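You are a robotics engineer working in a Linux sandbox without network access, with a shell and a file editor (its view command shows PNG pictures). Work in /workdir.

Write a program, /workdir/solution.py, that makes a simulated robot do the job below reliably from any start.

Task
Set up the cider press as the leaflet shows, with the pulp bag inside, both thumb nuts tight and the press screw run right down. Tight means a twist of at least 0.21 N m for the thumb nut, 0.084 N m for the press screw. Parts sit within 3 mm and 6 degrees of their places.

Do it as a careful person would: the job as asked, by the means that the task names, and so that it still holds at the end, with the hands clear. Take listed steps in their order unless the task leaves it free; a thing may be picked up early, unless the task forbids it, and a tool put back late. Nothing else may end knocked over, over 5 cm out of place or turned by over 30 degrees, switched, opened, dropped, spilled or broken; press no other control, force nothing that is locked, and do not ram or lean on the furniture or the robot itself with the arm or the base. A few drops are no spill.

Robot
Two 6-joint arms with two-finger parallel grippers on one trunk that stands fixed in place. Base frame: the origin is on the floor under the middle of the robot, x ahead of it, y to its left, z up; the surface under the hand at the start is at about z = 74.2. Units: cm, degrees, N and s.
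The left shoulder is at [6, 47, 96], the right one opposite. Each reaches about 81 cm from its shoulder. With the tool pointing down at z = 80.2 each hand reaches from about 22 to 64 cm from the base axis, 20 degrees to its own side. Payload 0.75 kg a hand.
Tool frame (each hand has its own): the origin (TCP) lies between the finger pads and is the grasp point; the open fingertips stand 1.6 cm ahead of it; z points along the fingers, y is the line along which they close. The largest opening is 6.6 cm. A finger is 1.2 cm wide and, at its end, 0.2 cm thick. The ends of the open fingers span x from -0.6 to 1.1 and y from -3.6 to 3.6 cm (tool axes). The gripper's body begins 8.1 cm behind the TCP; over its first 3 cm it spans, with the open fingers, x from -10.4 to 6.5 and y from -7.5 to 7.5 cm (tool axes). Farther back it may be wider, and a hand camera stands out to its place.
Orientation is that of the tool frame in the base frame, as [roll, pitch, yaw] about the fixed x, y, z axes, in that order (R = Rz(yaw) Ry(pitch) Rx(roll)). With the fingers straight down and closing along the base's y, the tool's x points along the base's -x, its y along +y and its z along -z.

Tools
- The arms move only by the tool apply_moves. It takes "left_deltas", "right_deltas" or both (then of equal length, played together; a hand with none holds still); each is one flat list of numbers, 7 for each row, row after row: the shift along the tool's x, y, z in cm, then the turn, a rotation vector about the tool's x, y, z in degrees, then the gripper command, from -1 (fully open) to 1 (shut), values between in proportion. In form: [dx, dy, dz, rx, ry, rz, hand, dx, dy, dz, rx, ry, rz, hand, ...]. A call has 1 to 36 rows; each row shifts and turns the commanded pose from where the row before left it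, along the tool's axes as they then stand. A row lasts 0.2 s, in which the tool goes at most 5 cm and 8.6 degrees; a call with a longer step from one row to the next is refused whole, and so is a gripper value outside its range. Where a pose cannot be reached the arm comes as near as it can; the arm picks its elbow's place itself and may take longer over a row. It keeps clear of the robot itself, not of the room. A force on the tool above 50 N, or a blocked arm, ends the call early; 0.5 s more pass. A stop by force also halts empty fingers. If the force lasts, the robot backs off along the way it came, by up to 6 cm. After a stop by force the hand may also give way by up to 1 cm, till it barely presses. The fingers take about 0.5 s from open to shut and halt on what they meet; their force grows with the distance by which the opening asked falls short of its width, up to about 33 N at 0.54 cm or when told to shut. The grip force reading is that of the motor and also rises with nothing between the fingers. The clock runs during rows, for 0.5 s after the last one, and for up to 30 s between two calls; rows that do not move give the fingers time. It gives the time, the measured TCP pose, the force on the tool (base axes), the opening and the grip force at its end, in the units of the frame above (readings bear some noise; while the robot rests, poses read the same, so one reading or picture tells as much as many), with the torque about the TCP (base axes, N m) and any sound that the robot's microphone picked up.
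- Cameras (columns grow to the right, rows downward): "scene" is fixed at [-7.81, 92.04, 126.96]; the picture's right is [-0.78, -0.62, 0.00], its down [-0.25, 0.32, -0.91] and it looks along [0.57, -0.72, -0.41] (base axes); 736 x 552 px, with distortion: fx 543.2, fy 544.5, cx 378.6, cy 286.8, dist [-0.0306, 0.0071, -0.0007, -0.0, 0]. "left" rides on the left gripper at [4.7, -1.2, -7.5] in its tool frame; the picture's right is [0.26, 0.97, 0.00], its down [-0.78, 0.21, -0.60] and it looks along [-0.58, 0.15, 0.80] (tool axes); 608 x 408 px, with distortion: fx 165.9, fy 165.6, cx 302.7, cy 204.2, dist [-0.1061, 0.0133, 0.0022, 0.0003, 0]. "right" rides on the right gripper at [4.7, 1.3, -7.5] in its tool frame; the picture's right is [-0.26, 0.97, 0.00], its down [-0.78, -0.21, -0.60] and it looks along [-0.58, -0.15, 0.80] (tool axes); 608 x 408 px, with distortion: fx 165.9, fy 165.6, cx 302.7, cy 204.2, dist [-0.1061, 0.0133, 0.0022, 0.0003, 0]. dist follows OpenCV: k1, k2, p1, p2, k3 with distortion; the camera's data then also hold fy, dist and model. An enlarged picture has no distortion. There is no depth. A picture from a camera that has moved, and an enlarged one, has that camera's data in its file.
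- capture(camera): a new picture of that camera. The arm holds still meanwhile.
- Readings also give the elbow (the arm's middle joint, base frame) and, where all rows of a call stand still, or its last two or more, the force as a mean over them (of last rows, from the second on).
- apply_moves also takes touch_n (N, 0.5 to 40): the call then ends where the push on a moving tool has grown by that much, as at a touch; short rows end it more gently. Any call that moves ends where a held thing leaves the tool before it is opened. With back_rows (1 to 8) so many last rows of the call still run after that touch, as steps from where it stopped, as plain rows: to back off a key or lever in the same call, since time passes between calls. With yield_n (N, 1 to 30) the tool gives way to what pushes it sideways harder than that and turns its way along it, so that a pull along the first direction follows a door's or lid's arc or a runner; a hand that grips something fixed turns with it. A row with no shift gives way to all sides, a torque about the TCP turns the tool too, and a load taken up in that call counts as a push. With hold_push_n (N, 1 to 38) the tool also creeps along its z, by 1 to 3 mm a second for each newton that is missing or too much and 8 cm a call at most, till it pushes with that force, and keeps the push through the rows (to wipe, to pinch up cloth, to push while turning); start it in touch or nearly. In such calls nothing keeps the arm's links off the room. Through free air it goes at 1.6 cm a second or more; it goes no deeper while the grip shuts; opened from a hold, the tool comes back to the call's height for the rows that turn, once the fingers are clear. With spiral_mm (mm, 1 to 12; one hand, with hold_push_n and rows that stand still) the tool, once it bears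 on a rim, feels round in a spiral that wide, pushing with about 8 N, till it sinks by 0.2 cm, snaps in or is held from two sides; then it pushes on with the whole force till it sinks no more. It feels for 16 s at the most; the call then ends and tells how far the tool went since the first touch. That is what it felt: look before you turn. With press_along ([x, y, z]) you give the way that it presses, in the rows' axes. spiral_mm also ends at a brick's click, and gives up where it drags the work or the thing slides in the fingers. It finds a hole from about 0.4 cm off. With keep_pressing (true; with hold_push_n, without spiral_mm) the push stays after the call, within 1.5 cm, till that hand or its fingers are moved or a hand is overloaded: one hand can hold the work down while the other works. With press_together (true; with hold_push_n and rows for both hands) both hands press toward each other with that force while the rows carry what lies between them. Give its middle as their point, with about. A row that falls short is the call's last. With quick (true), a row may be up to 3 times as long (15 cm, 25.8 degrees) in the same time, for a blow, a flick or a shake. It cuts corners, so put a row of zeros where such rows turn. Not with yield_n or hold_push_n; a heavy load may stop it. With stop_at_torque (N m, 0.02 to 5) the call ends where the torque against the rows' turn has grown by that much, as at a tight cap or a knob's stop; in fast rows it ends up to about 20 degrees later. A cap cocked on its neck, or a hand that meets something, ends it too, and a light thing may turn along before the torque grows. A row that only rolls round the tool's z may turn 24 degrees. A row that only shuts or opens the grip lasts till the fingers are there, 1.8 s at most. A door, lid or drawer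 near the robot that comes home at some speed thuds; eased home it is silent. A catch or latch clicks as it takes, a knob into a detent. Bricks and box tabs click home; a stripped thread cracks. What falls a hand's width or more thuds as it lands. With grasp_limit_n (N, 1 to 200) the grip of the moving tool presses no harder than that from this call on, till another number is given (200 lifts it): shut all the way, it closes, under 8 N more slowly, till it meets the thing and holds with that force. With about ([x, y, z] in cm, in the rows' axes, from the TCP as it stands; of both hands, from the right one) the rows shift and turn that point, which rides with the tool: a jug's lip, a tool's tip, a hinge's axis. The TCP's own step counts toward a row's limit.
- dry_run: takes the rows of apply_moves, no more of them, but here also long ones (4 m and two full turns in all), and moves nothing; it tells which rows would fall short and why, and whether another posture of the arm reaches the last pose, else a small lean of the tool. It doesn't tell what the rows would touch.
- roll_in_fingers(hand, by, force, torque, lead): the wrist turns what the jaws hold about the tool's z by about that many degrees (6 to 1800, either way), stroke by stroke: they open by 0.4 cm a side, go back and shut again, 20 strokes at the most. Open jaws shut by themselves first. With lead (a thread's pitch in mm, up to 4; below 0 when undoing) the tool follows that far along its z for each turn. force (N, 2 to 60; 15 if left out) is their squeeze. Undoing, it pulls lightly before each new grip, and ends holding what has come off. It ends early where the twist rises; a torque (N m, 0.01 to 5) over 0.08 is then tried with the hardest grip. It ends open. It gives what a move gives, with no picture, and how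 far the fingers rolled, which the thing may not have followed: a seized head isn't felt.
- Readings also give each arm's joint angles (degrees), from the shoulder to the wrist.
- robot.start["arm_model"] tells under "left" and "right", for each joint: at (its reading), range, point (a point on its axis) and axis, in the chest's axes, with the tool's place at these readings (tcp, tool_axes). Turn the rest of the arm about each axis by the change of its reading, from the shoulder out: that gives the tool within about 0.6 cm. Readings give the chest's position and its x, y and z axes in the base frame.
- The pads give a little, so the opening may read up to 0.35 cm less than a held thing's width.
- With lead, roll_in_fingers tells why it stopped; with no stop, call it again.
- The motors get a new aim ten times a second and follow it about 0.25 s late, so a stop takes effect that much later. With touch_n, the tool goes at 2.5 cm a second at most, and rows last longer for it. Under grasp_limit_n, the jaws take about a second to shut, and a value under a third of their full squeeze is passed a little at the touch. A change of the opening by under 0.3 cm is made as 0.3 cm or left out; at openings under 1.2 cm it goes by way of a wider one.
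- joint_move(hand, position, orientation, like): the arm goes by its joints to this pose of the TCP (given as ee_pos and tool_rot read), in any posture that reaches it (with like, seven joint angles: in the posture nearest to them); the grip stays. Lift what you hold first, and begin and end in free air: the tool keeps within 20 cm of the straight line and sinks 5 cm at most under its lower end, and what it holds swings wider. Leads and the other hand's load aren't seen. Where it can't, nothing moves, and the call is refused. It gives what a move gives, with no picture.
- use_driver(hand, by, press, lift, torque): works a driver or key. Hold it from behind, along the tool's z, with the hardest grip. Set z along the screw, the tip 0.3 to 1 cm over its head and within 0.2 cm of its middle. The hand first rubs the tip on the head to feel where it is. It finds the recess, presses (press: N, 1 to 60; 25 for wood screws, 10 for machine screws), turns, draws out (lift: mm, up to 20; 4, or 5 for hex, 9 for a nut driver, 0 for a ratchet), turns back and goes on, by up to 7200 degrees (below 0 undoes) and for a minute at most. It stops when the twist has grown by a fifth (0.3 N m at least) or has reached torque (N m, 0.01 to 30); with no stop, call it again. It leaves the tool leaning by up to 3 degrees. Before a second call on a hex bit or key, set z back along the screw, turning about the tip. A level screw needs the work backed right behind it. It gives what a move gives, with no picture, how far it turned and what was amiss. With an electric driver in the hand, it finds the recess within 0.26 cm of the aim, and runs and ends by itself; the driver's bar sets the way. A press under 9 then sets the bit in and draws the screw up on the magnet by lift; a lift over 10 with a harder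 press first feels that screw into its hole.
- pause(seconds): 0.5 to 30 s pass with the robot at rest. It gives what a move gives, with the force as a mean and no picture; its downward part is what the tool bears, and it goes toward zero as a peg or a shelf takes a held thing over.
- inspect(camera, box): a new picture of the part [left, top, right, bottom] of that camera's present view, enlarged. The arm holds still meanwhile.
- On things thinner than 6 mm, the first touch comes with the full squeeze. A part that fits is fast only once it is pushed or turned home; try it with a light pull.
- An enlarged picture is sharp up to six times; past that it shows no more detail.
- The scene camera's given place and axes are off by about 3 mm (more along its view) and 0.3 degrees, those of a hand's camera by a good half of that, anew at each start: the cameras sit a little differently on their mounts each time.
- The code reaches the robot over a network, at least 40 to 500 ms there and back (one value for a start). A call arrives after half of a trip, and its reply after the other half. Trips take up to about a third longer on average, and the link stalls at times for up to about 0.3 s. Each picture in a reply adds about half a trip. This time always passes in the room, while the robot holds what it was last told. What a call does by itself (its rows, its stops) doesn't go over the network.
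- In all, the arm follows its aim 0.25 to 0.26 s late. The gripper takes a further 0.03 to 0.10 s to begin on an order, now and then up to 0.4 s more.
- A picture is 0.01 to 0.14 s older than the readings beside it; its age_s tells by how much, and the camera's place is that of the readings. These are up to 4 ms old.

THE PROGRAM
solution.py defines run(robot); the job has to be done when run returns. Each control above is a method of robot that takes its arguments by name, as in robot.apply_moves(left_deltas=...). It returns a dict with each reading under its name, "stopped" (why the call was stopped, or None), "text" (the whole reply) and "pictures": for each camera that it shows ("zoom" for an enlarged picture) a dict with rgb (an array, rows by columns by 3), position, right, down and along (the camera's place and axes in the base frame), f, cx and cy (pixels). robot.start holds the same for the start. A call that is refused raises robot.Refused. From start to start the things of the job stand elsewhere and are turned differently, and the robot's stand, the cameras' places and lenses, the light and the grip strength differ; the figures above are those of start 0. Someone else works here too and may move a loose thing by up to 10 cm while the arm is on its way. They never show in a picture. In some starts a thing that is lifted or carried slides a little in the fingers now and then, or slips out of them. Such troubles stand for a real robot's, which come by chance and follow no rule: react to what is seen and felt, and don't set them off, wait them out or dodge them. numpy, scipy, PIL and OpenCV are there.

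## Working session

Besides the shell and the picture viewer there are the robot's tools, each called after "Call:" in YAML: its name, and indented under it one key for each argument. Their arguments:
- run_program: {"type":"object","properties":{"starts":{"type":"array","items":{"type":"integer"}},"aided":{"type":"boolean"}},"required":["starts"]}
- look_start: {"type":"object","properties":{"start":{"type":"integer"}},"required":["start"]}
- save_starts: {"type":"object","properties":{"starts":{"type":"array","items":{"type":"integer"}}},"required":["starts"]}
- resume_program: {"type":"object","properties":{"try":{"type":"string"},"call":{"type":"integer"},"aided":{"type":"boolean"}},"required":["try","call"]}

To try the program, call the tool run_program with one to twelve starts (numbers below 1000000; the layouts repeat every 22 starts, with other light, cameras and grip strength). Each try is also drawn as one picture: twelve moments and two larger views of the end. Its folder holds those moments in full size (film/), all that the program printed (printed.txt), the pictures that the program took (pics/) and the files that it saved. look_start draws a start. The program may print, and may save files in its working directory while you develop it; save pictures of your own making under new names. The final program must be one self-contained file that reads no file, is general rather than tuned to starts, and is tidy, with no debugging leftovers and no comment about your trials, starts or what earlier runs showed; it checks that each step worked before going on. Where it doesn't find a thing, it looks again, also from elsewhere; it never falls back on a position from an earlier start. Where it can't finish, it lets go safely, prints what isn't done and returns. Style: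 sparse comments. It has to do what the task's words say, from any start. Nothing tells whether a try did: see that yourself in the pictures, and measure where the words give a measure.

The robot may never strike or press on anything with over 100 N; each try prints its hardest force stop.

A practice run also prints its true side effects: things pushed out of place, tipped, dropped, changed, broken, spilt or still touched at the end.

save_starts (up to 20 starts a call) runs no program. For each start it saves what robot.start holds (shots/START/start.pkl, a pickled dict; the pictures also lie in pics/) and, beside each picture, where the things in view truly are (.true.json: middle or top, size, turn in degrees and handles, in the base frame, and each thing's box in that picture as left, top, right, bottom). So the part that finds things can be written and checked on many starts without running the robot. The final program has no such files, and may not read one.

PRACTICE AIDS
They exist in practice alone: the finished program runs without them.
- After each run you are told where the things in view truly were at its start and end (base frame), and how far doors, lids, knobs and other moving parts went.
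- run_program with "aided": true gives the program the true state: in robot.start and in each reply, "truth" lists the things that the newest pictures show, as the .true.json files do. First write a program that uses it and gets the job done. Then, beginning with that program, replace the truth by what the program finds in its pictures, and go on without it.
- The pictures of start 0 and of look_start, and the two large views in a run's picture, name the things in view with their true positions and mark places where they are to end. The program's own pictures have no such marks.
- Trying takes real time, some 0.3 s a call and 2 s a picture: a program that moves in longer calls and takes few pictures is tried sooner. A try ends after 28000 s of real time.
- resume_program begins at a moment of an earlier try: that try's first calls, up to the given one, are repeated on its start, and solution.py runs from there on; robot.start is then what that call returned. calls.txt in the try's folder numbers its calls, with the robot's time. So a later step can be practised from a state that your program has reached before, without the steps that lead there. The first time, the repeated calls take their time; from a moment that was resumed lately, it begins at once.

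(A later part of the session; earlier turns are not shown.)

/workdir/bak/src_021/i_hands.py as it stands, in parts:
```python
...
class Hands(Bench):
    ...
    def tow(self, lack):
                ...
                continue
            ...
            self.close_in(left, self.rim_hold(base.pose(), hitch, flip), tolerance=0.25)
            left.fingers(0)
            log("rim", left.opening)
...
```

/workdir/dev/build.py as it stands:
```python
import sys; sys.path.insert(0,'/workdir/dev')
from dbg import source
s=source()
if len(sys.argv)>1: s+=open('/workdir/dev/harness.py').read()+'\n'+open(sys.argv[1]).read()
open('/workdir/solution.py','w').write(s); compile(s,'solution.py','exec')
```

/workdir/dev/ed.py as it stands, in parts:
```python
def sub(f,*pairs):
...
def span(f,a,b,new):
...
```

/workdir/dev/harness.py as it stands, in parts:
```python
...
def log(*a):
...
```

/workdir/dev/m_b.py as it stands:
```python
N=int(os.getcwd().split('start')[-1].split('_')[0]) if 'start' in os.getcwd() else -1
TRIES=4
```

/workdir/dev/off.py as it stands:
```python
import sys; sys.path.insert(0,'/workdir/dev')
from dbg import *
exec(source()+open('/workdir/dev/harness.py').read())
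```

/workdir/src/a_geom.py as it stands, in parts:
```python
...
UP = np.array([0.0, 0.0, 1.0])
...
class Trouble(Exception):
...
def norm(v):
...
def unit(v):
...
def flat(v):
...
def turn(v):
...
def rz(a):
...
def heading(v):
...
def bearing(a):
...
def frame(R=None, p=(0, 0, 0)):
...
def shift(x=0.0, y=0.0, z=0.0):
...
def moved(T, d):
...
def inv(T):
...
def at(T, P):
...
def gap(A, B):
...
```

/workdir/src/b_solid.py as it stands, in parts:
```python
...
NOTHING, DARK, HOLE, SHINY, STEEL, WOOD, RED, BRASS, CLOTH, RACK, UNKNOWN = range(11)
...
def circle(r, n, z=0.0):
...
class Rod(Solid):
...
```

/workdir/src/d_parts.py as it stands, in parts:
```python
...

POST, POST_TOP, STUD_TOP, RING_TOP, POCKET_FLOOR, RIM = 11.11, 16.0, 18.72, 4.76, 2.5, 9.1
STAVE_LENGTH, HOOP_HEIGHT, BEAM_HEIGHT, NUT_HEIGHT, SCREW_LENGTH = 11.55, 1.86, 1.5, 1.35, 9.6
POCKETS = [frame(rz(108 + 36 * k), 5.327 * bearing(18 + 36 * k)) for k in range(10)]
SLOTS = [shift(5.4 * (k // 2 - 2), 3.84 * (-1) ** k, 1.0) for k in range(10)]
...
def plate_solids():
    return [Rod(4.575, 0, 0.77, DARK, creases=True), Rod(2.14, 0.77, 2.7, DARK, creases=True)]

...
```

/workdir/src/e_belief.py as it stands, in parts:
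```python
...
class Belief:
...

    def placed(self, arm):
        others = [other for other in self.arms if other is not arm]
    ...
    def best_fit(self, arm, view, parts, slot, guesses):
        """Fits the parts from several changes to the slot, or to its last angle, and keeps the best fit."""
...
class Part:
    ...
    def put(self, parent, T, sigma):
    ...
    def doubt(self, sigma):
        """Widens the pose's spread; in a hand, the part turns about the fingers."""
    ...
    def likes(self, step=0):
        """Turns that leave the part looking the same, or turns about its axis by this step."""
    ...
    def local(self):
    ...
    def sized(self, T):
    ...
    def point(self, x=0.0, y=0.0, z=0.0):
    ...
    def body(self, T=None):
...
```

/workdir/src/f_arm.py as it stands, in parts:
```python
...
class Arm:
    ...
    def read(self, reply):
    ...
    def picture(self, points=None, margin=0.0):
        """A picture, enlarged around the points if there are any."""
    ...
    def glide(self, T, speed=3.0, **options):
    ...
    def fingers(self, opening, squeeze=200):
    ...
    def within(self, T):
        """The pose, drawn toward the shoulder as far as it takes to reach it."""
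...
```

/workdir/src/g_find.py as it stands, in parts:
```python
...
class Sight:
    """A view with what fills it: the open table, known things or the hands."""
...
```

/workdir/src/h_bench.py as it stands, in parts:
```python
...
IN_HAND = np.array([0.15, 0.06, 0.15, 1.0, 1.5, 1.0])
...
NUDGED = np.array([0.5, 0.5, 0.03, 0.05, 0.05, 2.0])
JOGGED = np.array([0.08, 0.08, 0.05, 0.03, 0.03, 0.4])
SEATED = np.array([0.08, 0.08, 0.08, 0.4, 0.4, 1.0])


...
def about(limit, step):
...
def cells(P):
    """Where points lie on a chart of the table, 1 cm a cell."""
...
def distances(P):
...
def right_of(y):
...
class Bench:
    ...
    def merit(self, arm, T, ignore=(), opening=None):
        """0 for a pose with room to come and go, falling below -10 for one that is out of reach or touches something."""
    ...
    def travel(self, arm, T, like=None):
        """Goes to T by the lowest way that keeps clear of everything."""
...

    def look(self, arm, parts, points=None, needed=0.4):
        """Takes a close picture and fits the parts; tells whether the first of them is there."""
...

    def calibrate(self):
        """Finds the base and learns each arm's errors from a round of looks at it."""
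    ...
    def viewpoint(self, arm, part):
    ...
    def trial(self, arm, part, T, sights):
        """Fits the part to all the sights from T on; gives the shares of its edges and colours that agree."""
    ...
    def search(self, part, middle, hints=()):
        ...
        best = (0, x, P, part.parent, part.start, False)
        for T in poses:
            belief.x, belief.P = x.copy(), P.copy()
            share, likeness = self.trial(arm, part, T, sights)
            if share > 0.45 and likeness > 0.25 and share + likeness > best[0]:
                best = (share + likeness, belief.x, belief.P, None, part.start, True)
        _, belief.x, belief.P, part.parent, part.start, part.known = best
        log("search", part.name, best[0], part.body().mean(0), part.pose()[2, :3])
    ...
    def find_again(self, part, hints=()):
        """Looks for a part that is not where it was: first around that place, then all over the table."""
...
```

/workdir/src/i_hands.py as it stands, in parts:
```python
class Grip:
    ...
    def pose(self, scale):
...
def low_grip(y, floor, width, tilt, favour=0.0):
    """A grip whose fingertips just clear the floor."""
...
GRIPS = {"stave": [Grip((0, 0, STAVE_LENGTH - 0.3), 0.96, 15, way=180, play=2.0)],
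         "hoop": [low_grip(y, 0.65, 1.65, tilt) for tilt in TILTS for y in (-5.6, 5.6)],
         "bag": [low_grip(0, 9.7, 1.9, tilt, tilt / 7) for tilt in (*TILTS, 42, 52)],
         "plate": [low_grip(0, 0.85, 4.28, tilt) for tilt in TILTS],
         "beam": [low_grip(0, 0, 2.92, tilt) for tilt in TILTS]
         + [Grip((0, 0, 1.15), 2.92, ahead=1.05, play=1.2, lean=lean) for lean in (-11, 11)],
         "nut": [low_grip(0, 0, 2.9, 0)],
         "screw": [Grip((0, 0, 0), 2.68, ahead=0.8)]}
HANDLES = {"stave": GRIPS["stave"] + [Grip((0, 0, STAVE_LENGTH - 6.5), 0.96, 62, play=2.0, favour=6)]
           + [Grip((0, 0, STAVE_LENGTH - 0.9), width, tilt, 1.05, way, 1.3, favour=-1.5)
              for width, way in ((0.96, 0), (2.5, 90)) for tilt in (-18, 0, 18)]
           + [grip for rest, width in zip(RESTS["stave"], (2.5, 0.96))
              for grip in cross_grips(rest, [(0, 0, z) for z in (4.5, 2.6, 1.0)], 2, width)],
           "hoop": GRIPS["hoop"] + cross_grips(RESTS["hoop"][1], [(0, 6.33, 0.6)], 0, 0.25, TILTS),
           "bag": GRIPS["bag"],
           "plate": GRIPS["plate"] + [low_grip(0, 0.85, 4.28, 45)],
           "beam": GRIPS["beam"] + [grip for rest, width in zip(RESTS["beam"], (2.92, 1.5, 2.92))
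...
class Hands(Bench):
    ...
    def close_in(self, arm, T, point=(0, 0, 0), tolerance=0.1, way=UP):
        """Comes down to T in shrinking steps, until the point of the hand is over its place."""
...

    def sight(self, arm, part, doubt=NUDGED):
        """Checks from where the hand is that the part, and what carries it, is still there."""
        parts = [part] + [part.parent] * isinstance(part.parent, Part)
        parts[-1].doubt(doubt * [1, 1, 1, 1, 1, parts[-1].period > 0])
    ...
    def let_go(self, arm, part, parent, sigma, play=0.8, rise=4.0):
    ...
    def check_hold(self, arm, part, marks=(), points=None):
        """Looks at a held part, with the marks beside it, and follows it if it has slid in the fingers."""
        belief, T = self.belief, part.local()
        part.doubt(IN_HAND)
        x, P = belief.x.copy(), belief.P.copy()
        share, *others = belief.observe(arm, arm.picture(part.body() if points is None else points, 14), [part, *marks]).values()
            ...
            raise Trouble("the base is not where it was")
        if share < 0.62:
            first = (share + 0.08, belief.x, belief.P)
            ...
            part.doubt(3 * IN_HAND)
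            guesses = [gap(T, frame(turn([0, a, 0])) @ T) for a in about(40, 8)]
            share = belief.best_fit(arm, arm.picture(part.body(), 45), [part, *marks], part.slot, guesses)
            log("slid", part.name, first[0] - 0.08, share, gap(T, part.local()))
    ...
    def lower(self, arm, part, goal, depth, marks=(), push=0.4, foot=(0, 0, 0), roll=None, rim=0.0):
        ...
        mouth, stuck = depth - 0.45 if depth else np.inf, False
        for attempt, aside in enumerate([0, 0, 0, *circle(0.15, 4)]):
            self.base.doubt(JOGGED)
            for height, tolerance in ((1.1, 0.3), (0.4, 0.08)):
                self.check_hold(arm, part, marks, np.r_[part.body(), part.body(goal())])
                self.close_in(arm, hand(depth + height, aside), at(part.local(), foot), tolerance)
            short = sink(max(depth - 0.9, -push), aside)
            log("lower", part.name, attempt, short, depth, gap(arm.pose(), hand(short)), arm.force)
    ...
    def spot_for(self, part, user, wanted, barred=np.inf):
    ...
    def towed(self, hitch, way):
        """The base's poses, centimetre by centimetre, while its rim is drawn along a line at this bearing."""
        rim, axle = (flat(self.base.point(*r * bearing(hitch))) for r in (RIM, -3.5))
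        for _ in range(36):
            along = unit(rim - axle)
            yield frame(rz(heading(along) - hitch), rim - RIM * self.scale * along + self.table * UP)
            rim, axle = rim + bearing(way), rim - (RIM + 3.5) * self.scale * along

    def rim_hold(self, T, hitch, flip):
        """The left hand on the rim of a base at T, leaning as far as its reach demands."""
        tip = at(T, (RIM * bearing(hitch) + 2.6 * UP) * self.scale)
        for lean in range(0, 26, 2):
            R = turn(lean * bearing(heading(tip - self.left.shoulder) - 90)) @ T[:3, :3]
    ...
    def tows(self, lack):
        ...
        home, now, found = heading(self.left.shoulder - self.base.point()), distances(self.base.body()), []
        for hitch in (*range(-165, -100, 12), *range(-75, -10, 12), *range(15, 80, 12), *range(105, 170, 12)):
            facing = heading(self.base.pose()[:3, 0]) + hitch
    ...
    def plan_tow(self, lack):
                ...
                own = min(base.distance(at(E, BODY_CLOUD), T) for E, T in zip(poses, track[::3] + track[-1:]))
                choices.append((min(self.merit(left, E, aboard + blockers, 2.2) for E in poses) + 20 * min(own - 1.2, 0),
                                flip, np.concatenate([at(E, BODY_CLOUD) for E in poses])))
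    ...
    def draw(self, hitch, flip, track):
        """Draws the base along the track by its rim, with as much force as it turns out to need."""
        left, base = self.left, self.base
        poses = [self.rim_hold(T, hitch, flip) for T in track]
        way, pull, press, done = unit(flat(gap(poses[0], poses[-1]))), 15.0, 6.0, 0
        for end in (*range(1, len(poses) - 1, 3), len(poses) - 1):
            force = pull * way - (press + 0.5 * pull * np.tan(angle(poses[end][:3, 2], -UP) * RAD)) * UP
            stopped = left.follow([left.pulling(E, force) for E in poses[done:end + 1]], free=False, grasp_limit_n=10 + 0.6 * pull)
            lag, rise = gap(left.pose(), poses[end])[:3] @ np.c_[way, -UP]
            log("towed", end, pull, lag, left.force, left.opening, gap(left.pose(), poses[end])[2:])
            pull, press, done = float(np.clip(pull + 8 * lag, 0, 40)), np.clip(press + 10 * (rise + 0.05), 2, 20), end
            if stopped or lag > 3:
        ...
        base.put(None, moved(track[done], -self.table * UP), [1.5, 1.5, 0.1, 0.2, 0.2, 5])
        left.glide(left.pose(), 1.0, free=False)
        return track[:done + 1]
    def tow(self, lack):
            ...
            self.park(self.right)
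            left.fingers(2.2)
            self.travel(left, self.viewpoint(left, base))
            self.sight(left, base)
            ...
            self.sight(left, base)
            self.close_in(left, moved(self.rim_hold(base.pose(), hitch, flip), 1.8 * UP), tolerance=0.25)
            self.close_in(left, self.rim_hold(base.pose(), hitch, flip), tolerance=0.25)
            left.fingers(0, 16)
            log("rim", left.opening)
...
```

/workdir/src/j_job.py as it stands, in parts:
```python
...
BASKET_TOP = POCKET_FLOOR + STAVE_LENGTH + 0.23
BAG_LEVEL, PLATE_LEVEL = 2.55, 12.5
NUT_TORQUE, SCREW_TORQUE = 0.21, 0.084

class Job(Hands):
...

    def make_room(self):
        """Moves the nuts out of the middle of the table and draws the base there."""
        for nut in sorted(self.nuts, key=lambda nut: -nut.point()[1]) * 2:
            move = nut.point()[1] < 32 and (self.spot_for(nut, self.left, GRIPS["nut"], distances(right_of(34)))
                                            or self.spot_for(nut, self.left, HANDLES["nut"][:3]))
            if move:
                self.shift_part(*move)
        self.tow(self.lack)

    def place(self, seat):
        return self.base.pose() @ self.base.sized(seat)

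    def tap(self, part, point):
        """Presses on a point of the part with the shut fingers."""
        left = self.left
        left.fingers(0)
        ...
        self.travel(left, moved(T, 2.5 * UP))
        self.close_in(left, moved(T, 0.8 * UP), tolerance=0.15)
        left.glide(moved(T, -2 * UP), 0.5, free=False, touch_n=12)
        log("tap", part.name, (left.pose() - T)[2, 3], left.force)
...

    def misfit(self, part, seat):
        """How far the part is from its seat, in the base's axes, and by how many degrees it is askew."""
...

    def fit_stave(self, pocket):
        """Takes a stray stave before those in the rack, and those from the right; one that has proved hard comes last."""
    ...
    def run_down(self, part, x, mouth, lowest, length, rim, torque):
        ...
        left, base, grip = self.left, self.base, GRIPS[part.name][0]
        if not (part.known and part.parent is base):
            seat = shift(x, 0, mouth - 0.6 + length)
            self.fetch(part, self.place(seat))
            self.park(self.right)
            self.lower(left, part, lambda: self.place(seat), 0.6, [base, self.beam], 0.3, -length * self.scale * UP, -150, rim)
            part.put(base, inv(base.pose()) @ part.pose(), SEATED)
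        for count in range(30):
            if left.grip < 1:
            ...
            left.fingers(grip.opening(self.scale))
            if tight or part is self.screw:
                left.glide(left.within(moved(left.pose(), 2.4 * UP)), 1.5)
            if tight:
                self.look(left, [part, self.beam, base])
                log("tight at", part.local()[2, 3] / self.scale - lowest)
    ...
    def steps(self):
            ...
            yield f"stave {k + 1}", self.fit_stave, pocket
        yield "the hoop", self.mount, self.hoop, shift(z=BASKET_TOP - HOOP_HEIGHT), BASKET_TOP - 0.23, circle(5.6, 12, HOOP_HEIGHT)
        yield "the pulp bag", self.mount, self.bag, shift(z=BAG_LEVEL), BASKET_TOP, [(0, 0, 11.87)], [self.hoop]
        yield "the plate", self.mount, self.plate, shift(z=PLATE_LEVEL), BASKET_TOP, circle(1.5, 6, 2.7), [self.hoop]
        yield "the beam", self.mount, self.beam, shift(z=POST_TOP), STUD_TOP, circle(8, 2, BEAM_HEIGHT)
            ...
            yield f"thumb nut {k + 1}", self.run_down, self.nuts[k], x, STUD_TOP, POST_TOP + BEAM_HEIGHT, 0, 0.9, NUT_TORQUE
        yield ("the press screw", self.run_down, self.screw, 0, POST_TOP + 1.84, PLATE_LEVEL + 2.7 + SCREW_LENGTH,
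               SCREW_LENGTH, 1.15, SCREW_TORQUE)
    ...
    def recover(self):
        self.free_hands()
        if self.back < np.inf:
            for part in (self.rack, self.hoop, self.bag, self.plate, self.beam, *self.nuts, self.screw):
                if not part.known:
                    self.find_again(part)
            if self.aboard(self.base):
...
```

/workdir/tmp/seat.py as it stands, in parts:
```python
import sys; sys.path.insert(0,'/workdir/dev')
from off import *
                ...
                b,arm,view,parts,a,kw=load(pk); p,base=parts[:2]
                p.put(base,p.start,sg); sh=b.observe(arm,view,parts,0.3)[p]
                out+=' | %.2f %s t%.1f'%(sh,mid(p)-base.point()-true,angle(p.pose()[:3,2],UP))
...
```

View /workdir/tmp/a.png

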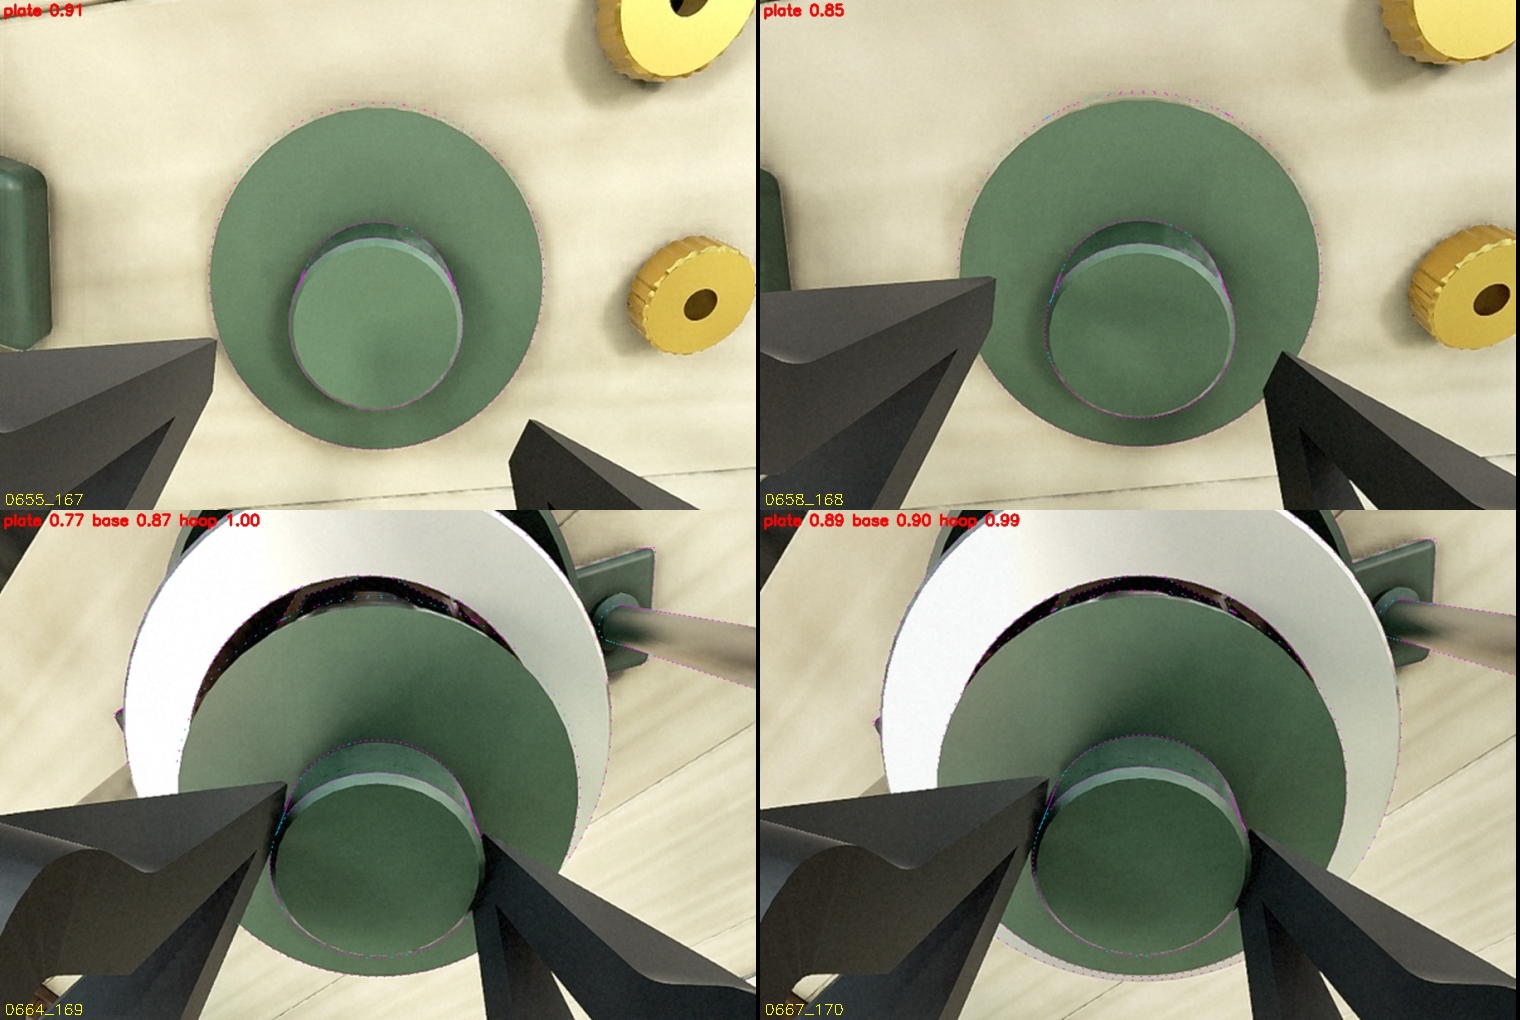

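```bash
cd /workdir && export OMP_NUM_THREADS=1 OPENBLAS_NUM_THREADS=1; cp -r src bak/src_022; cat dev/ed.py; cat > tmp/e7.py <<'E'
import sys; sys.path.insert(0,'/workdir/dev')
from ed import *
sub('d_parts',
 ('POST, POST_TOP, STUD_TOP, RING_TOP, POCKET_FLOOR, RIM = 11.11, 16.0, 18.72, 4.76, 2.5, 9.1','POST, POST_TOP, STUD_TOP, RING, RING_TOP, POCKET_FLOOR = 11.11, 16.0, 18.72, 5.327, 4.76, 2.62'),
 ('5.327 * bearing(18','RING * bearing(18'),
 ('Rod(2.14, 0.77, 2.7, DARK, creases=True)]','Rod(2.2, 0.77, 2.6, DARK, creases=True),\n            Rod(2.03, 2.6, PLATE_HEIGHT, DARK, creases=True)]'),
 ('STAVE_LENGTH, HOOP_HEIGHT, BEAM_HEIGHT, NUT_HEIGHT, SCREW_LENGTH = 11.55, 1.86, 1.5, 1.35, 9.6','STAVE_LENGTH, HOOP_HEIGHT, PLATE_HEIGHT, BEAM_HEIGHT, NUT_HEIGHT, SCREW_LENGTH = 11.55, 1.86, 2.77, 1.5, 1.35, 9.6'))
sub('h_bench',
 ('SEATED = np.array([0.08, 0.08, 0.08, 0.4, 0.4, 1.0])','SEATED = np.array([0.08, 0.08, 0.08, 0.4, 0.4, 1.0])\nASKEW = np.array([0.25, 0.25, 0.3, 2.5, 2.5, 0.0])'),
 ('''        for T in poses:
            belief.x, belief.P = x.copy(), P.copy()
            share, likeness = self.trial(arm, part, T, sights)
            if share > 0.45 and likeness > 0.25 and share + likeness > best[0]:
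                best = (share + likeness, belief.x, belief.P, None, part.start, True)
''','''        for k, T in enumerate(poses):
            belief.x, belief.P = x.copy(), P.copy()
            share, likeness = self.trial(arm, part, T, sights)
            score = share + likeness + 0.08 * (k < len(hints))
            if share > 0.45 and (likeness > 0.25 or share > 0.8) and score > best[0]:
                best = (score, belief.x, belief.P, None, part.start, True)
'''))
sub('i_hands',
 ('low_grip(y, 0.65, 1.65, tilt)','low_grip(y, 0.75, 1.65, tilt)'),
 ('[low_grip(0, 0.85, 4.28, tilt) for','[low_grip(0, 0.85, 4.4, tilt) for'),('low_grip(0, 0.85, 4.28, 45)','low_grip(0, 0.85, 4.4, 45)'),
 ('"nut": [low_grip(0, 0, 2.9, 0)],','"nut": [low_grip(0, 0.15, 2.9, 0)],'),
 ('''        belief, T = self.belief, part.local()
        part.doubt(IN_HAND)
''','''        belief, T, rocks = self.belief, part.local(), part is self.hoop
        part.doubt(IN_HAND * [1, 1, 1, 1 + 1.5 * rocks, 1, 1])
'''),
 ('if share < 0.62:','if share < (0.75 if rocks else 0.62):'),
 ('''            guesses = [gap(T, frame(turn([0, a, 0])) @ T) for a in about(40, 8)]
''','''            guesses = [gap(T, frame(turn([b, a, 0])) @ T) for a in about(40, 8) for b in about(8 * rocks, 8)]
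'''),
 ('enumerate([0, 0, 0, *circle(0.15, 4)])','enumerate([0, 0, *circle(0.16, 4), *circle(0.3, 4) @ rz(45)])'),
 ('''while its rim is drawn along a line at this bearing."""
        rim, axle = (flat(self.base.point(*r * bearing(hitch))) for r in (RIM, -3.5))
        for _ in range(36):
            along = unit(rim - axle)
            yield frame(rz(heading(along) - hitch), rim - RIM * self.scale * along + self.table * UP)
            rim, axle = rim + bearing(way), rim - (RIM + 3.5) * self.scale * along
''','''while its ring is drawn along a line at this bearing."""
        front, back = (flat(self.base.point(*r * bearing(hitch))) for r in (RING, -RING))
        for _ in range(36):
            along = unit(front - back) * RING * self.scale
            yield frame(rz(heading(along) - hitch), front - along + self.table * UP)
            front, back = front + bearing(way), front - 2 * along
'''),
 ('''on the rim of a base at T, leaning as far as its reach demands."""
        tip = at(T, (RIM * bearing(hitch) + 2.6 * UP) * self.scale)
        for lean in range(0, 26, 2):''','''on the ring of a base at T, leaning as far as its reach demands."""
        tip = at(T, (RING * bearing(hitch) + 3.0 * UP) * self.scale)
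        for lean in range(0, 36, 2):'''),
 ('for hitch in (*range(-165, -100, 12), *range(-75, -10, 12), *range(15, 80, 12), *range(105, 170, 12)):','for hitch in (-126, -90, -54, 54, 90, 126):'),
 ('aboard + blockers, 2.2)','aboard + blockers, 3.2)'),
 ('by its rim, with','by its ring, with'),
 ('15.0, 6.0, 0\n        for end in (*range(1, len(poses) - 1, 3), len(poses) - 1):','18.0, 4.0, 0\n        for end in (*range(1, len(poses) - 1, 2), len(poses) - 1):'),
 (', free=False, grasp_limit_n=10 + 0.6 * pull)',', free=False)'),
 ('float(np.clip(pull + 8 * lag, 0, 40)), np.clip(press + 10 * (rise + 0.05), 2, 20), end','np.clip(pull + 12 * lag, 0, 42), np.clip(press + 8 * rise, 0, 16), end'),
 ('''            left.fingers(2.2)
            self.travel(left, self.viewpoint''','''            left.fingers(3.2)
            self.travel(left, self.viewpoint'''),
 ('1.8 * UP), tolerance=0.25)','2.3 * UP), tolerance=0.2)'),
 ('left.fingers(0, 16)','left.fingers(0)'),
 ('''            left.fingers(2.2)
            left.glide''','''            left.fingers(3.2)
            left.glide'''))
s=open('/workdir/src/i_hands.py').read().replace('rim_hold','ring_hold'); open('/workdir/src/i_hands.py','w').write(s)
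sub('j_job',('BAG_LEVEL, PLATE_LEVEL = 2.55, 12.5\n','''BAG_LEVEL, PLATE_LEVEL = 2.6, 12.55
# For a seated part: the share of its edges that shows, and how far it may seem aside, proud and askew.
SEATS = {"stave": (0.7, 0.4, 0.4, 4), "hoop": (0.75, 0.17, 0.25, 2.2), "bag": (0.4, 0.8, 0.9, 6),
         "plate": (0.6, 0.17, 0.35, 4.5), "beam": (0.7, 0.3, 0.3, 2)}
'''))
span('j_job','    def misfit','    def fit_stave','''    def centre(self, part, seat, beyond):
        """Draws a part to the middle of its seat, and this far on, by shutting the fingers where they would hold it there."""
        left, way = self.left, unit(flat(self.place(seat)[:3, 3] - part.point()))
        opening = min(GRIPS[part.name][0].width * self.scale + 3, 6.6)
        holds = [frame(rz(heading(way) + a), beyond * way) @ grip.pose(self.scale) for grip in GRIPS[part.name] for a in (-90, 90)]
        G = max((G for G in holds if G[:3, 3] @ way < 1),
                key=lambda G: self.merit(left, moved(G, self.place(seat)[:3, 3]), [part, *self.staves], opening) - 3 * G[2, 2])
        left.grip = 1 - opening / 3.3
        self.travel(left, moved(G, self.place(seat)[:3, 3] + 4 * UP))
        self.sight(left, part, JOGGED)
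        self.close_in(left, moved(G, self.place(seat)[:3, 3] + 2.2 * UP), tolerance=0.2)
        self.close_in(left, moved(G, self.place(seat)[:3, 3]), (0, 0, 1), 0.06)
        left.fingers(0, 10)
        left.fingers(opening)
        left.glide(left.within(moved(left.pose(), 4 * UP)), 1.5)

    def misfit(self, part, seat):
        """How far the part is beside its seat and above it, and by how many degrees it is askew."""
        T = inv(self.base.pose()) @ part.pose()
        d = min((gap(self.base.sized(seat), T @ like) for like in part.likes(2 * (not part.period))), key=lambda d: norm(d[3:]))
        return np.array([norm(d[:2]), abs(d[2]), norm(d[3:])])

    def at_seat(self, part, seat):
        return part.known and part.parent not in self.belief.arms and (self.misfit(part, seat) < (1, 1.3, 11)).all()

    def measure(self, part, seat):
        """Finds how a part lies that was left at its seat; the hoop may ride on the staves."""
        left, base, left_at, loose = self.left, self.base, part.pose(), part in (self.hoop, self.plate)
        rides = ((0.3, 0.4, 4), (0.8, 0.7, 8), (1.7, 0.4, 20)) * (part is self.hoop)
        guesses = [0] + [np.r_[aside * bearing(a) + rise * UP, tilt * bearing(a + 90)]
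                         for aside, rise, tilt in rides for a in range(0, 360, 45)]
        for from_afar in (False, True)[loose:]:
            part.put(base, base.sized(seat), ASKEW if loose else 1.5 * SEATED)
            if from_afar:
                self.travel(left, self.viewpoint(left, part))
            view = left.picture(base.body(), 5) if loose else left.picture(part.body(), 30)
            share = self.belief.best_fit(left, view, [part, base], part.slot, guesses)
            likeness = Sight(left, view).likeness(left, [part])
            log("check_seat", part.name, int(from_afar), share, likeness, self.misfit(part, seat))
            if share > SEATS[part.name][0] and likeness > 0.05:
                return
        part.known = False
        self.find_again(part, [left_at])

    def settle(self, part, seat, tops):
        """Checks the part in its seat, presses it home on the highest of its tops and centres it."""
        limits = np.array(SEATS[part.name][1:])
        for attempt in range(7):
            self.measure(part, seat)
            aside, proud, askew = misfit = self.misfit(part, seat)
            if (misfit < limits * (1 + 0.25 * max(attempt - 2, 0))).all():
                if part.parent is not self.base:
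                    part.put(self.base, self.base.sized(seat), SEATED)
                return
            if not self.at_seat(part, seat):
                break
            if part in (self.hoop, self.plate) and (proud < limits[1] and askew < limits[2] or askew > 6 and attempt % 2):
                self.centre(part, seat, 0.4 * (askew > 6))
            else:
                self.tap(part, max((part.point(*top) for top in tops), key=lambda p: p[2]))
        raise Trouble(f"the {part.name} is not in its seat")

    def mount(self, part, seat, mouth, tops, marks=(), push=0.4, fall=0.0):
        """Takes the part to its seat on the base, which it enters at the height of the mouth; it may slide the last way alone."""
        if not self.at_seat(part, seat):
            goal, depth = seat @ shift(z=fall), (mouth - seat[2, 3] - fall) * self.scale
            self.fetch(part, self.place(goal), depth + 1.5)
            self.lower(self.left, part, lambda: self.place(goal), depth, [self.base, *marks], push)
            self.let_go(self.left, part, self.base, 4 * SEATED)
        self.settle(part, seat, tops)

''')
sub('j_job',
 ('''        self.base.doubt(JOGGED)
        if not self.look(left, [part, self.beam, self.base]):
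            part.known = False
            raise Trouble(f"the {part.name} is not on its thread")
''','''        self.sight(left, part, JOGGED, [self.beam])
'''),
 ('* UP), tolerance=0.15)\n        self.shut_on','* UP), tolerance=0.1)\n        self.shut_on'),
 ('''        if not (part.known and part.parent is base):
            seat = shift(x, 0, mouth - 0.6 + length)
''','''        seat = shift(x, 0, mouth - 0.6 + length)
        if not (part.known and part.parent not in self.belief.arms and (self.misfit(part, seat) < (0.7, 3, 8)).all()):
'''),
 ('''            part.put(base, inv(base.pose()) @ part.pose(), SEATED)
        for count''','''        part.put(base, inv(base.pose()) @ part.pose(), SEATED)
        for count'''),
 ('''            if tight or part is self.screw:
                left.glide(left.within(moved(left.pose(), 2.4 * UP)), 1.5)
''','''            left.glide(left.within(moved(left.pose(), 2.4 * UP)), 1.5)
'''),
 ('self.look(left, [part, self.beam, base])','self.sight(left, part, JOGGED, [self.beam])'),
 ('''        yield "the hoop", self.mount, self.hoop, shift(z=BASKET_TOP - HOOP_HEIGHT), BASKET_TOP - 0.23, circle(5.6, 12, HOOP_HEIGHT)
''','''        yield ("the hoop", self.mount, self.hoop, shift(z=BASKET_TOP - HOOP_HEIGHT), BASKET_TOP - 0.23,
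               circle(5.6, 12, HOOP_HEIGHT), (), 0.1, 1.05)
'''),
 ('[(0, 0, 11.87)], [self.hoop]','[(0, 0, 11.87)], [self.hoop], 0.15'),
 ('circle(1.5, 6, 2.7), [self.hoop]','circle(1.5, 6, PLATE_HEIGHT), [self.hoop], 0'),
 ('PLATE_LEVEL + 2.7 +','PLATE_LEVEL + PLATE_HEIGHT +'),
 ('''        self.free_hands()
        if self.back < np.inf:
''','''        self.free_hands()
        if self.back < np.inf:
            self.travel(self.left, self.viewpoint(self.left, self.base))
            self.sight(self.left, self.base)
'''))
sub('i_hands',
 ('def sight(self, arm, part, doubt=NUDGED):','def sight(self, arm, part, doubt=NUDGED, marks=()):'),
 ('parts = [part] + [part.parent]','parts = [part, *marks] + [part.parent]'))
span('h_bench','    def look(self','    def calibrate','')
E
python3 tmp/e7.py && grep -n 'self.look(\|RIM' src/*.py; python3 tmp/seat.py plate | cut -c1-140; cat tmp/t3.py | head -40
```

```text
def sub(f,*pairs):
    f='/workdir/src/'+f+'.py' if '/' not in f else f
    s=open(f).read()
    for a,b in pairs:
        assert s.count(a)==1,(f,s.count(a),a)
        s=s.replace(a,b)
    open(f,'w').write(s)
def span(f,a,b,new):
    f='/workdir/src/'+f+'.py' if '/' not in f else f
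    s=open(f).read();i=s.index(a);j=s.index(b,i+1) if b else len(s)
    open(f,'w').write(s[:i]+new+s[j:])
start0/ 244 plate true[0.01 0.07 0.04] t0 old[-0.05 -0.06 0.02] | 0.87 [-0.07 0.04 0.2] t1.8
start0/ 245 plate true[0.01 0.08 0.05] t0 old[0.02 0.05 -0.03] | 0.74 [-0.05 0.12 0.27] t3.3
start1/ 394 plate true[0.2 -0.26 0.11] t0 old[-0.1 0.02 0.02] | 0.92 [-0.11 0.02 0.12] t3.0
start2/ 189 plate true[0.21 0.02 0.] t0 old[-0.08 -0.01 0.09] | 0.88 [-0.08 -0.01 0.2] t2.1
start5/ 185 plate true[0.18 0.26 0.06] t0 old[-0.13 -0.18 0.] | 0.94 [-0.12 -0.18 0.04] t2.0
start9/ 171 plate true[0.02 -0.18 0.05] t0 old[0.05 -0.01 0.09] | 0.94 [0.03 -0.02 0.19] t1.9
exec(open('/workdir/dev/fake.py').read())
import traceback
_r=Arm.roll
def roll(s,to,step=23.5,**o):_r(s,to,step,**o);s.cnt=getattr(s,'cnt',0)+bool(o);return bool(o) and s.cnt%3==0
Arm.roll=roll
for n in map(int,sys.argv[1:]):
    J,F=kit(n);LOG.clear();t0=time.time()
    J.tighten=lambda t:True
    for name,(_,f,*a) in list(zip(NAMES,J.steps()))[2:]:
        Rec.stage=name
        try:f(*a)
        except Trouble as e:print('TROUBLE',name,e,[x.name for x in traceback.extract_tb(e.__traceback__)][1:],why(e));break
        if name=='tow':cv2.imwrite(f'/workdir/tmp/c{n:02d}.png',chart(J,3,title=str(n)));print(n,'tow t %.0f cpu %.0f'%(F.t,time.time()-t0),[l[1] for l in LOG if l[0]=='grip'])
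    print(n,'t %.0f cpu %.0f flips %d'%(F.t,time.time()-t0,getattr(F,'flips',0)),' '.join('%s%s%.0f%s'%(l[1][:2],l[2][0].upper(),-l[3],'*'*l[4]) for l in LOG if l[0]=='fetch'),[round(l[1],2) for l in LOG if l[0]=='tight way'],flush=True)
```

```bash
cd /workdir && export OMP_NUM_THREADS=1 OPENBLAS_NUM_THREADS=1; python3 - <<'E'
import sys; sys.path.insert(0,'/workdir/dev')
from ed import *
sub('j_job',('''        d = min((gap(self.base.sized(seat), T @ like) for like in part.likes(2 * (not part.period))), key=lambda d: norm(d[3:]))
''','''        likes = part.likes(2 * (not part.period or part is self.screw))
        d = min((gap(self.base.sized(seat), T @ like) for like in likes), key=lambda d: norm(d[3:]))
'''))
sub('/workdir/tmp/seat.py',("p.put(base,p.start,sg);","p.solids=globals()[p.name+'_solids'](); p.put(base,p.start,sg);"))
E
python3 tmp/seat.py plate | cut -c1-140; (python3 tmp/t3.py 0 1 2 3 4 5 > tmp/o1.txt 2>&1 &  python3 tmp/t3.py 6 7 8 9 10 11 > tmp/o2.txt 2>&1; wait); cat tmp/o1.txt tmp/o2.txt | cut -c1-200
```

```text
start0/ 244 plate true[0.01 0.07 0.04] t0 old[-0.05 -0.06 0.02] | 0.85 [-0.03 0.01 0.25] t0.6
start0/ 245 plate true[0.01 0.08 0.05] t0 old[0.02 0.05 -0.03] | 0.79 [-0.07 0. 0.29] t1.1
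start1/ 394 plate true[0.2 -0.26 0.11] t0 old[-0.1 0.02 0.02] | 0.91 [-0.1 -0.03 0.18] t1.1
start2/ 189 plate true[0.21 0.02 0.] t0 old[-0.08 -0.01 0.09] | 0.79 [-0.06 -0.05 0.27] t0.8
start5/ 185 plate true[0.18 0.26 0.06] t0 old[-0.13 -0.18 0.] | 0.90 [-0.08 -0.16 0.08] t1.0
start9/ 171 plate true[0.02 -0.18 0.05] t0 old[0.05 -0.01 0.09] | 0.92 [0.06 -0.06 0.24] t0.7
0 tow t 158 cpu 5 ['nut', 'nut', 'beam', 'plate']
s6 lower best -0.3; start [37. -7. 90.] stave 2.0/2.0 room 10 [-57.  53.  37. -13.  74.  29.]; end [40. 23. 92.] stave 1.1/1.1 room 54 [ -42.   16.   97.   11.   67. -103.]; mid [40. 23. 92.] stave 1.
s9 lower best -0.3; start [44. -2. 89.] rack 2.2/2.2 room 12 [-48.  52.  39. -15.  75.  39.]; end [42. 15. 92.] stave 0.6/0.6 room 41 [-43.  20.  92.   2.  53. -30.]; mid [42. 15. 92.] stave 0.6/0.6 r
0 t 1115 cpu 25 flips 0 stR1 stR1 stR1 stR1 stR1 stR1 stL5 stR1 stL0 stL3 hoL1 baL1 plL1 beL2 nuL1 nuL2 scR4 [np.float64(-0.32), np.float64(-0.34)]
1 tow t 132 cpu 4 ['nut', 'nut', 'beam']
1 t 1163 cpu 24 flips 4 stR0 stR0 stR0 stR0 stR1 stR1 stR1 stR1 stR1 stR1 hoL1 baL0 plL0 beL2 nuL1 nuL1 scR2 []
2 tow t 106 cpu 5 ['nut', 'nut']
2 t 1138 cpu 26 flips 4 stR0 stR0 stR0 stR0 stR0 stR1 stR0 stR1 stR1 stR1 hoL1 baL0 plL1 beL2 nuL1 nuL1 scR5 []
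3 tow t 204 cpu 7 ['nut', 'nut', 'beam', 'plate', 'bag']
s9 lower best -0.3; start [ 35.   3. 105.] stave 4.2/4.2 room 31 [-54.  25.  58.  -6.  82.  27.]; end [33.  7. 93.] stave 0.6/0.6 room 42 [-55.  17.  92.  -1.  54.   8.]; mid [33.  7. 95.] stave 0.6/0
3 t 1256 cpu 28 flips 2 stR0 stR0 stR0 stR0 stR0 stR0 stR0 stR0 stR0 stR0 hoL1 baL0 plL0 beL1 nuL1 nuL1 scR3 [np.float64(-0.32)]
4 tow t 181 cpu 6 ['nut', 'nut', 'beam', 'plate']
s0 pick best -0.4; start [ 26. -35. 109.] stave 19.4/8.0 room 32 [ 31. -25. 108.   2.  94.  30.]; end [ 28. -54.  90.] stave 3.0/3.0 room 19 [ -46.   18.  121.   36.   94. -156.]; mid [ 39. -54.  90.]
s1 pick best -0.5; start [ 36. -13. 101.] base 8.2/8.2 room 40 [  26.    8.  108. -108.  -65.   71.]; end [ 36. -53.  90.] stave 2.4/2.4 room 27 [ -37.   25.  108.   44.   95. -148.]; mid [ 38. -51.  
4 t 1245 cpu 26 flips 2 stR0 stR0 stR0 stR0 stR0 stR0 stR0 stR0 stR1 stR0 hoL1 baL1 plL0 beL2 nuL1 nuL1 scR2 [np.float64(-0.44), np.float64(-0.52)]
5 tow t 137 cpu 6 ['nut', 'nut', 'plate']
5 t 1191 cpu 26 flips 2 stR2 stR1 stR0 stR0 stR0 stR0 stR0 stR0 stR0 stR0 hoL1 baL0 plL0 beL2 nuL2 nuL1 scR1 []
6 tow t 103 cpu 4 ['nut', 'nut']
6 t 1145 cpu 22 flips 4 stR0 stR0 stR0 stR0 stR0 stR1 stR0 stR1 stR0 stR1 hoL1 baL0 plL1 beL2 nuL2 nuL1 scR1 []
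7 tow t 161 cpu 6 ['nut', 'nut', 'beam', 'plate']
7 t 1200 cpu 26 flips 2 stR0 stR0 stR0 stR0 stR0 stR1 stR0 stR1 stR1 stR1 hoL1 baL0 plL1 beL1 nuL1 nuL1 scR1 []
8 tow t 169 cpu 6 ['nut', 'nut', 'plate', 'bag']
s9 lower best -0.4; start [ 35.   3. 104.] base 7.6/7.6 room 33 [-53.  25.  60.  -9.  80.  22.]; end [41. 15. 93.] stave 0.6/0.6 room 42 [-43.  17.  93.   3.  54. -26.]; mid [41. 15. 93.] stave 0.6/0.
TROUBLE nut0 no clear way for the left arm ['run_down', 'fetch', 'shift_part', 'pick', 'travel'] best -0.8; start [44. 20. 96.] beam 2.0/2.0 room 47 [-34.  22.  78.  -3.  79.  58.]; end [43. 39. 81.] 
8 t 937 cpu 26 flips 0 stR1 stR1 stR1 stR1 stR1 stR1 stR1 stR1 stR1 stR1 hoL1 baL0 plL0 beL2 nuL9* [np.float64(-0.36)]
9 tow t 105 cpu 4 ['nut', 'nut']
9 t 1188 cpu 24 flips 2 stR0 stR0 stR0 stR0 stR0 stR1 stR0 stR1 stR1 stR1 hoL1 baL0 plL1 beL2 nuL1 nuL2 scR137* scR2 []
10 tow t 163 cpu 5 ['nut', 'nut', 'beam', 'plate']
10 t 1211 cpu 25 flips 4 stR0 stR0 stR0 stR0 stR0 stR0 stR0 stR0 stR0 stR0 hoL1 baL0 plL1 beL1 nuL1 nuL2 scR2 []
11 tow t 142 cpu 5 ['nut', 'nut', 'plate']
11 t 1205 cpu 25 flips 4 stR0 stR0 stR0 stR0 stR0 stR0 stR0 stR0 stR0 stR0 hoL1 baL0 plL1 beL2 nuL1 nuL1 scR2 []
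```

```bash
cd /workdir && export OMP_NUM_THREADS=1 OPENBLAS_NUM_THREADS=1; python3 - <<'E'
import sys; sys.path.insert(0,'/workdir/dev')
from ed import *
sub('d_parts',('Rod(4.575, 0, 0.77','Rod(4.63, 0, 0.77'))
span('j_job','    def make_room','    def place','''    def make_room(self):
        """Moves the nuts out of the middle of the table and draws the base there."""
        for nut in sorted(self.nuts, key=lambda nut: -nut.point()[1]) * 2:
            move = nut.point()[1] < 32 and (self.spot_for(nut, self.left, GRIPS["nut"], distances(right_of(34)))
                                            or self.spot_for(nut, self.left, HANDLES["nut"][:3]))
            if move:
                self.shift_part(*move)
        self.tow(self.lack)
        apart = distances(self.base.body()) - 5
        for nut in self.nuts:
            move = apart[cells(nut.point())] < 3 and self.spot_for(nut, self.left, GRIPS["nut"], apart)
            if move:
                self.shift_part(*move)

''')
E
python3 tmp/seat.py plate | cut -c1-140; python3 tmp/t3.py 8 0 | cut -c1-200
```

```text
start0/ 244 plate true[0.01 0.07 0.04] t0 old[-0.05 -0.06 0.02] | 0.84 [-0. -0. 0.15] t0.9
start0/ 245 plate true[0.01 0.08 0.05] t0 old[0.02 0.05 -0.03] | 0.75 [-0.05 -0.01 0.1] t1.4
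start1/ 394 plate true[0.2 -0.26 0.11] t0 old[-0.1 0.02 0.02] | 0.90 [-0.07 -0.05 0.1] t1.7
start2/ 189 plate true[0.21 0.02 0.] t0 old[-0.08 -0.01 0.09] | 0.83 [-0.05 -0.06 0.16] t1.1
start5/ 185 plate true[0.18 0.26 0.06] t0 old[-0.13 -0.18 0.] | 0.89 [-0.07 -0.14 -0.] t1.2
start9/ 171 plate true[0.02 -0.18 0.05] t0 old[0.05 -0.01 0.09] | 0.89 [0.08 -0.07 0.15] t1.0
8 tow t 231 cpu 9 ['nut', 'nut', 'plate', 'bag', 'nut', 'nut']
s9 lower best -0.4; start [ 35.   3. 104.] base 7.6/7.6 room 33 [-53.  25.  60.  -9.  80.  22.]; end [41. 15. 93.] stave 0.6/0.6 room 42 [-43.  17.  93.   3.  54. -26.]; mid [41. 15. 93.] stave 0.6/0.
8 t 1278 cpu 31 flips 2 stR1 stR1 stR1 stR1 stR1 stR1 stR1 stR1 stR1 stR1 hoL1 baL0 plL0 beL2 nuL1 nuL1 scR2 [np.float64(-0.36)]
0 tow t 158 cpu 5 ['nut', 'nut', 'beam', 'plate']
s6 lower best -0.3; start [37. -7. 90.] stave 2.0/2.0 room 10 [-57.  53.  37. -13.  74.  29.]; end [40. 23. 92.] stave 1.1/1.1 room 54 [ -42.   16.   97.   11.   67. -103.]; mid [40. 23. 92.] stave 1.
s9 lower best -0.3; start [44. -2. 89.] rack 2.2/2.2 room 12 [-48.  52.  39. -15.  75.  39.]; end [42. 15. 92.] stave 0.6/0.6 room 41 [-43.  20.  92.   2.  53. -30.]; mid [42. 15. 92.] stave 0.6/0.6 r
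0 t 1115 cpu 24 flips 0 stR1 stR1 stR1 stR1 stR1 stR1 stL5 stR1 stL0 stL3 hoL1 baL1 plL1 beL2 nuL1 nuL2 scR4 [np.float64(-0.32), np.float64(-0.34)]
```

```bash
cd /workdir && python3 dev/build.py dev/m_b.py
```

```text
(no output)
```

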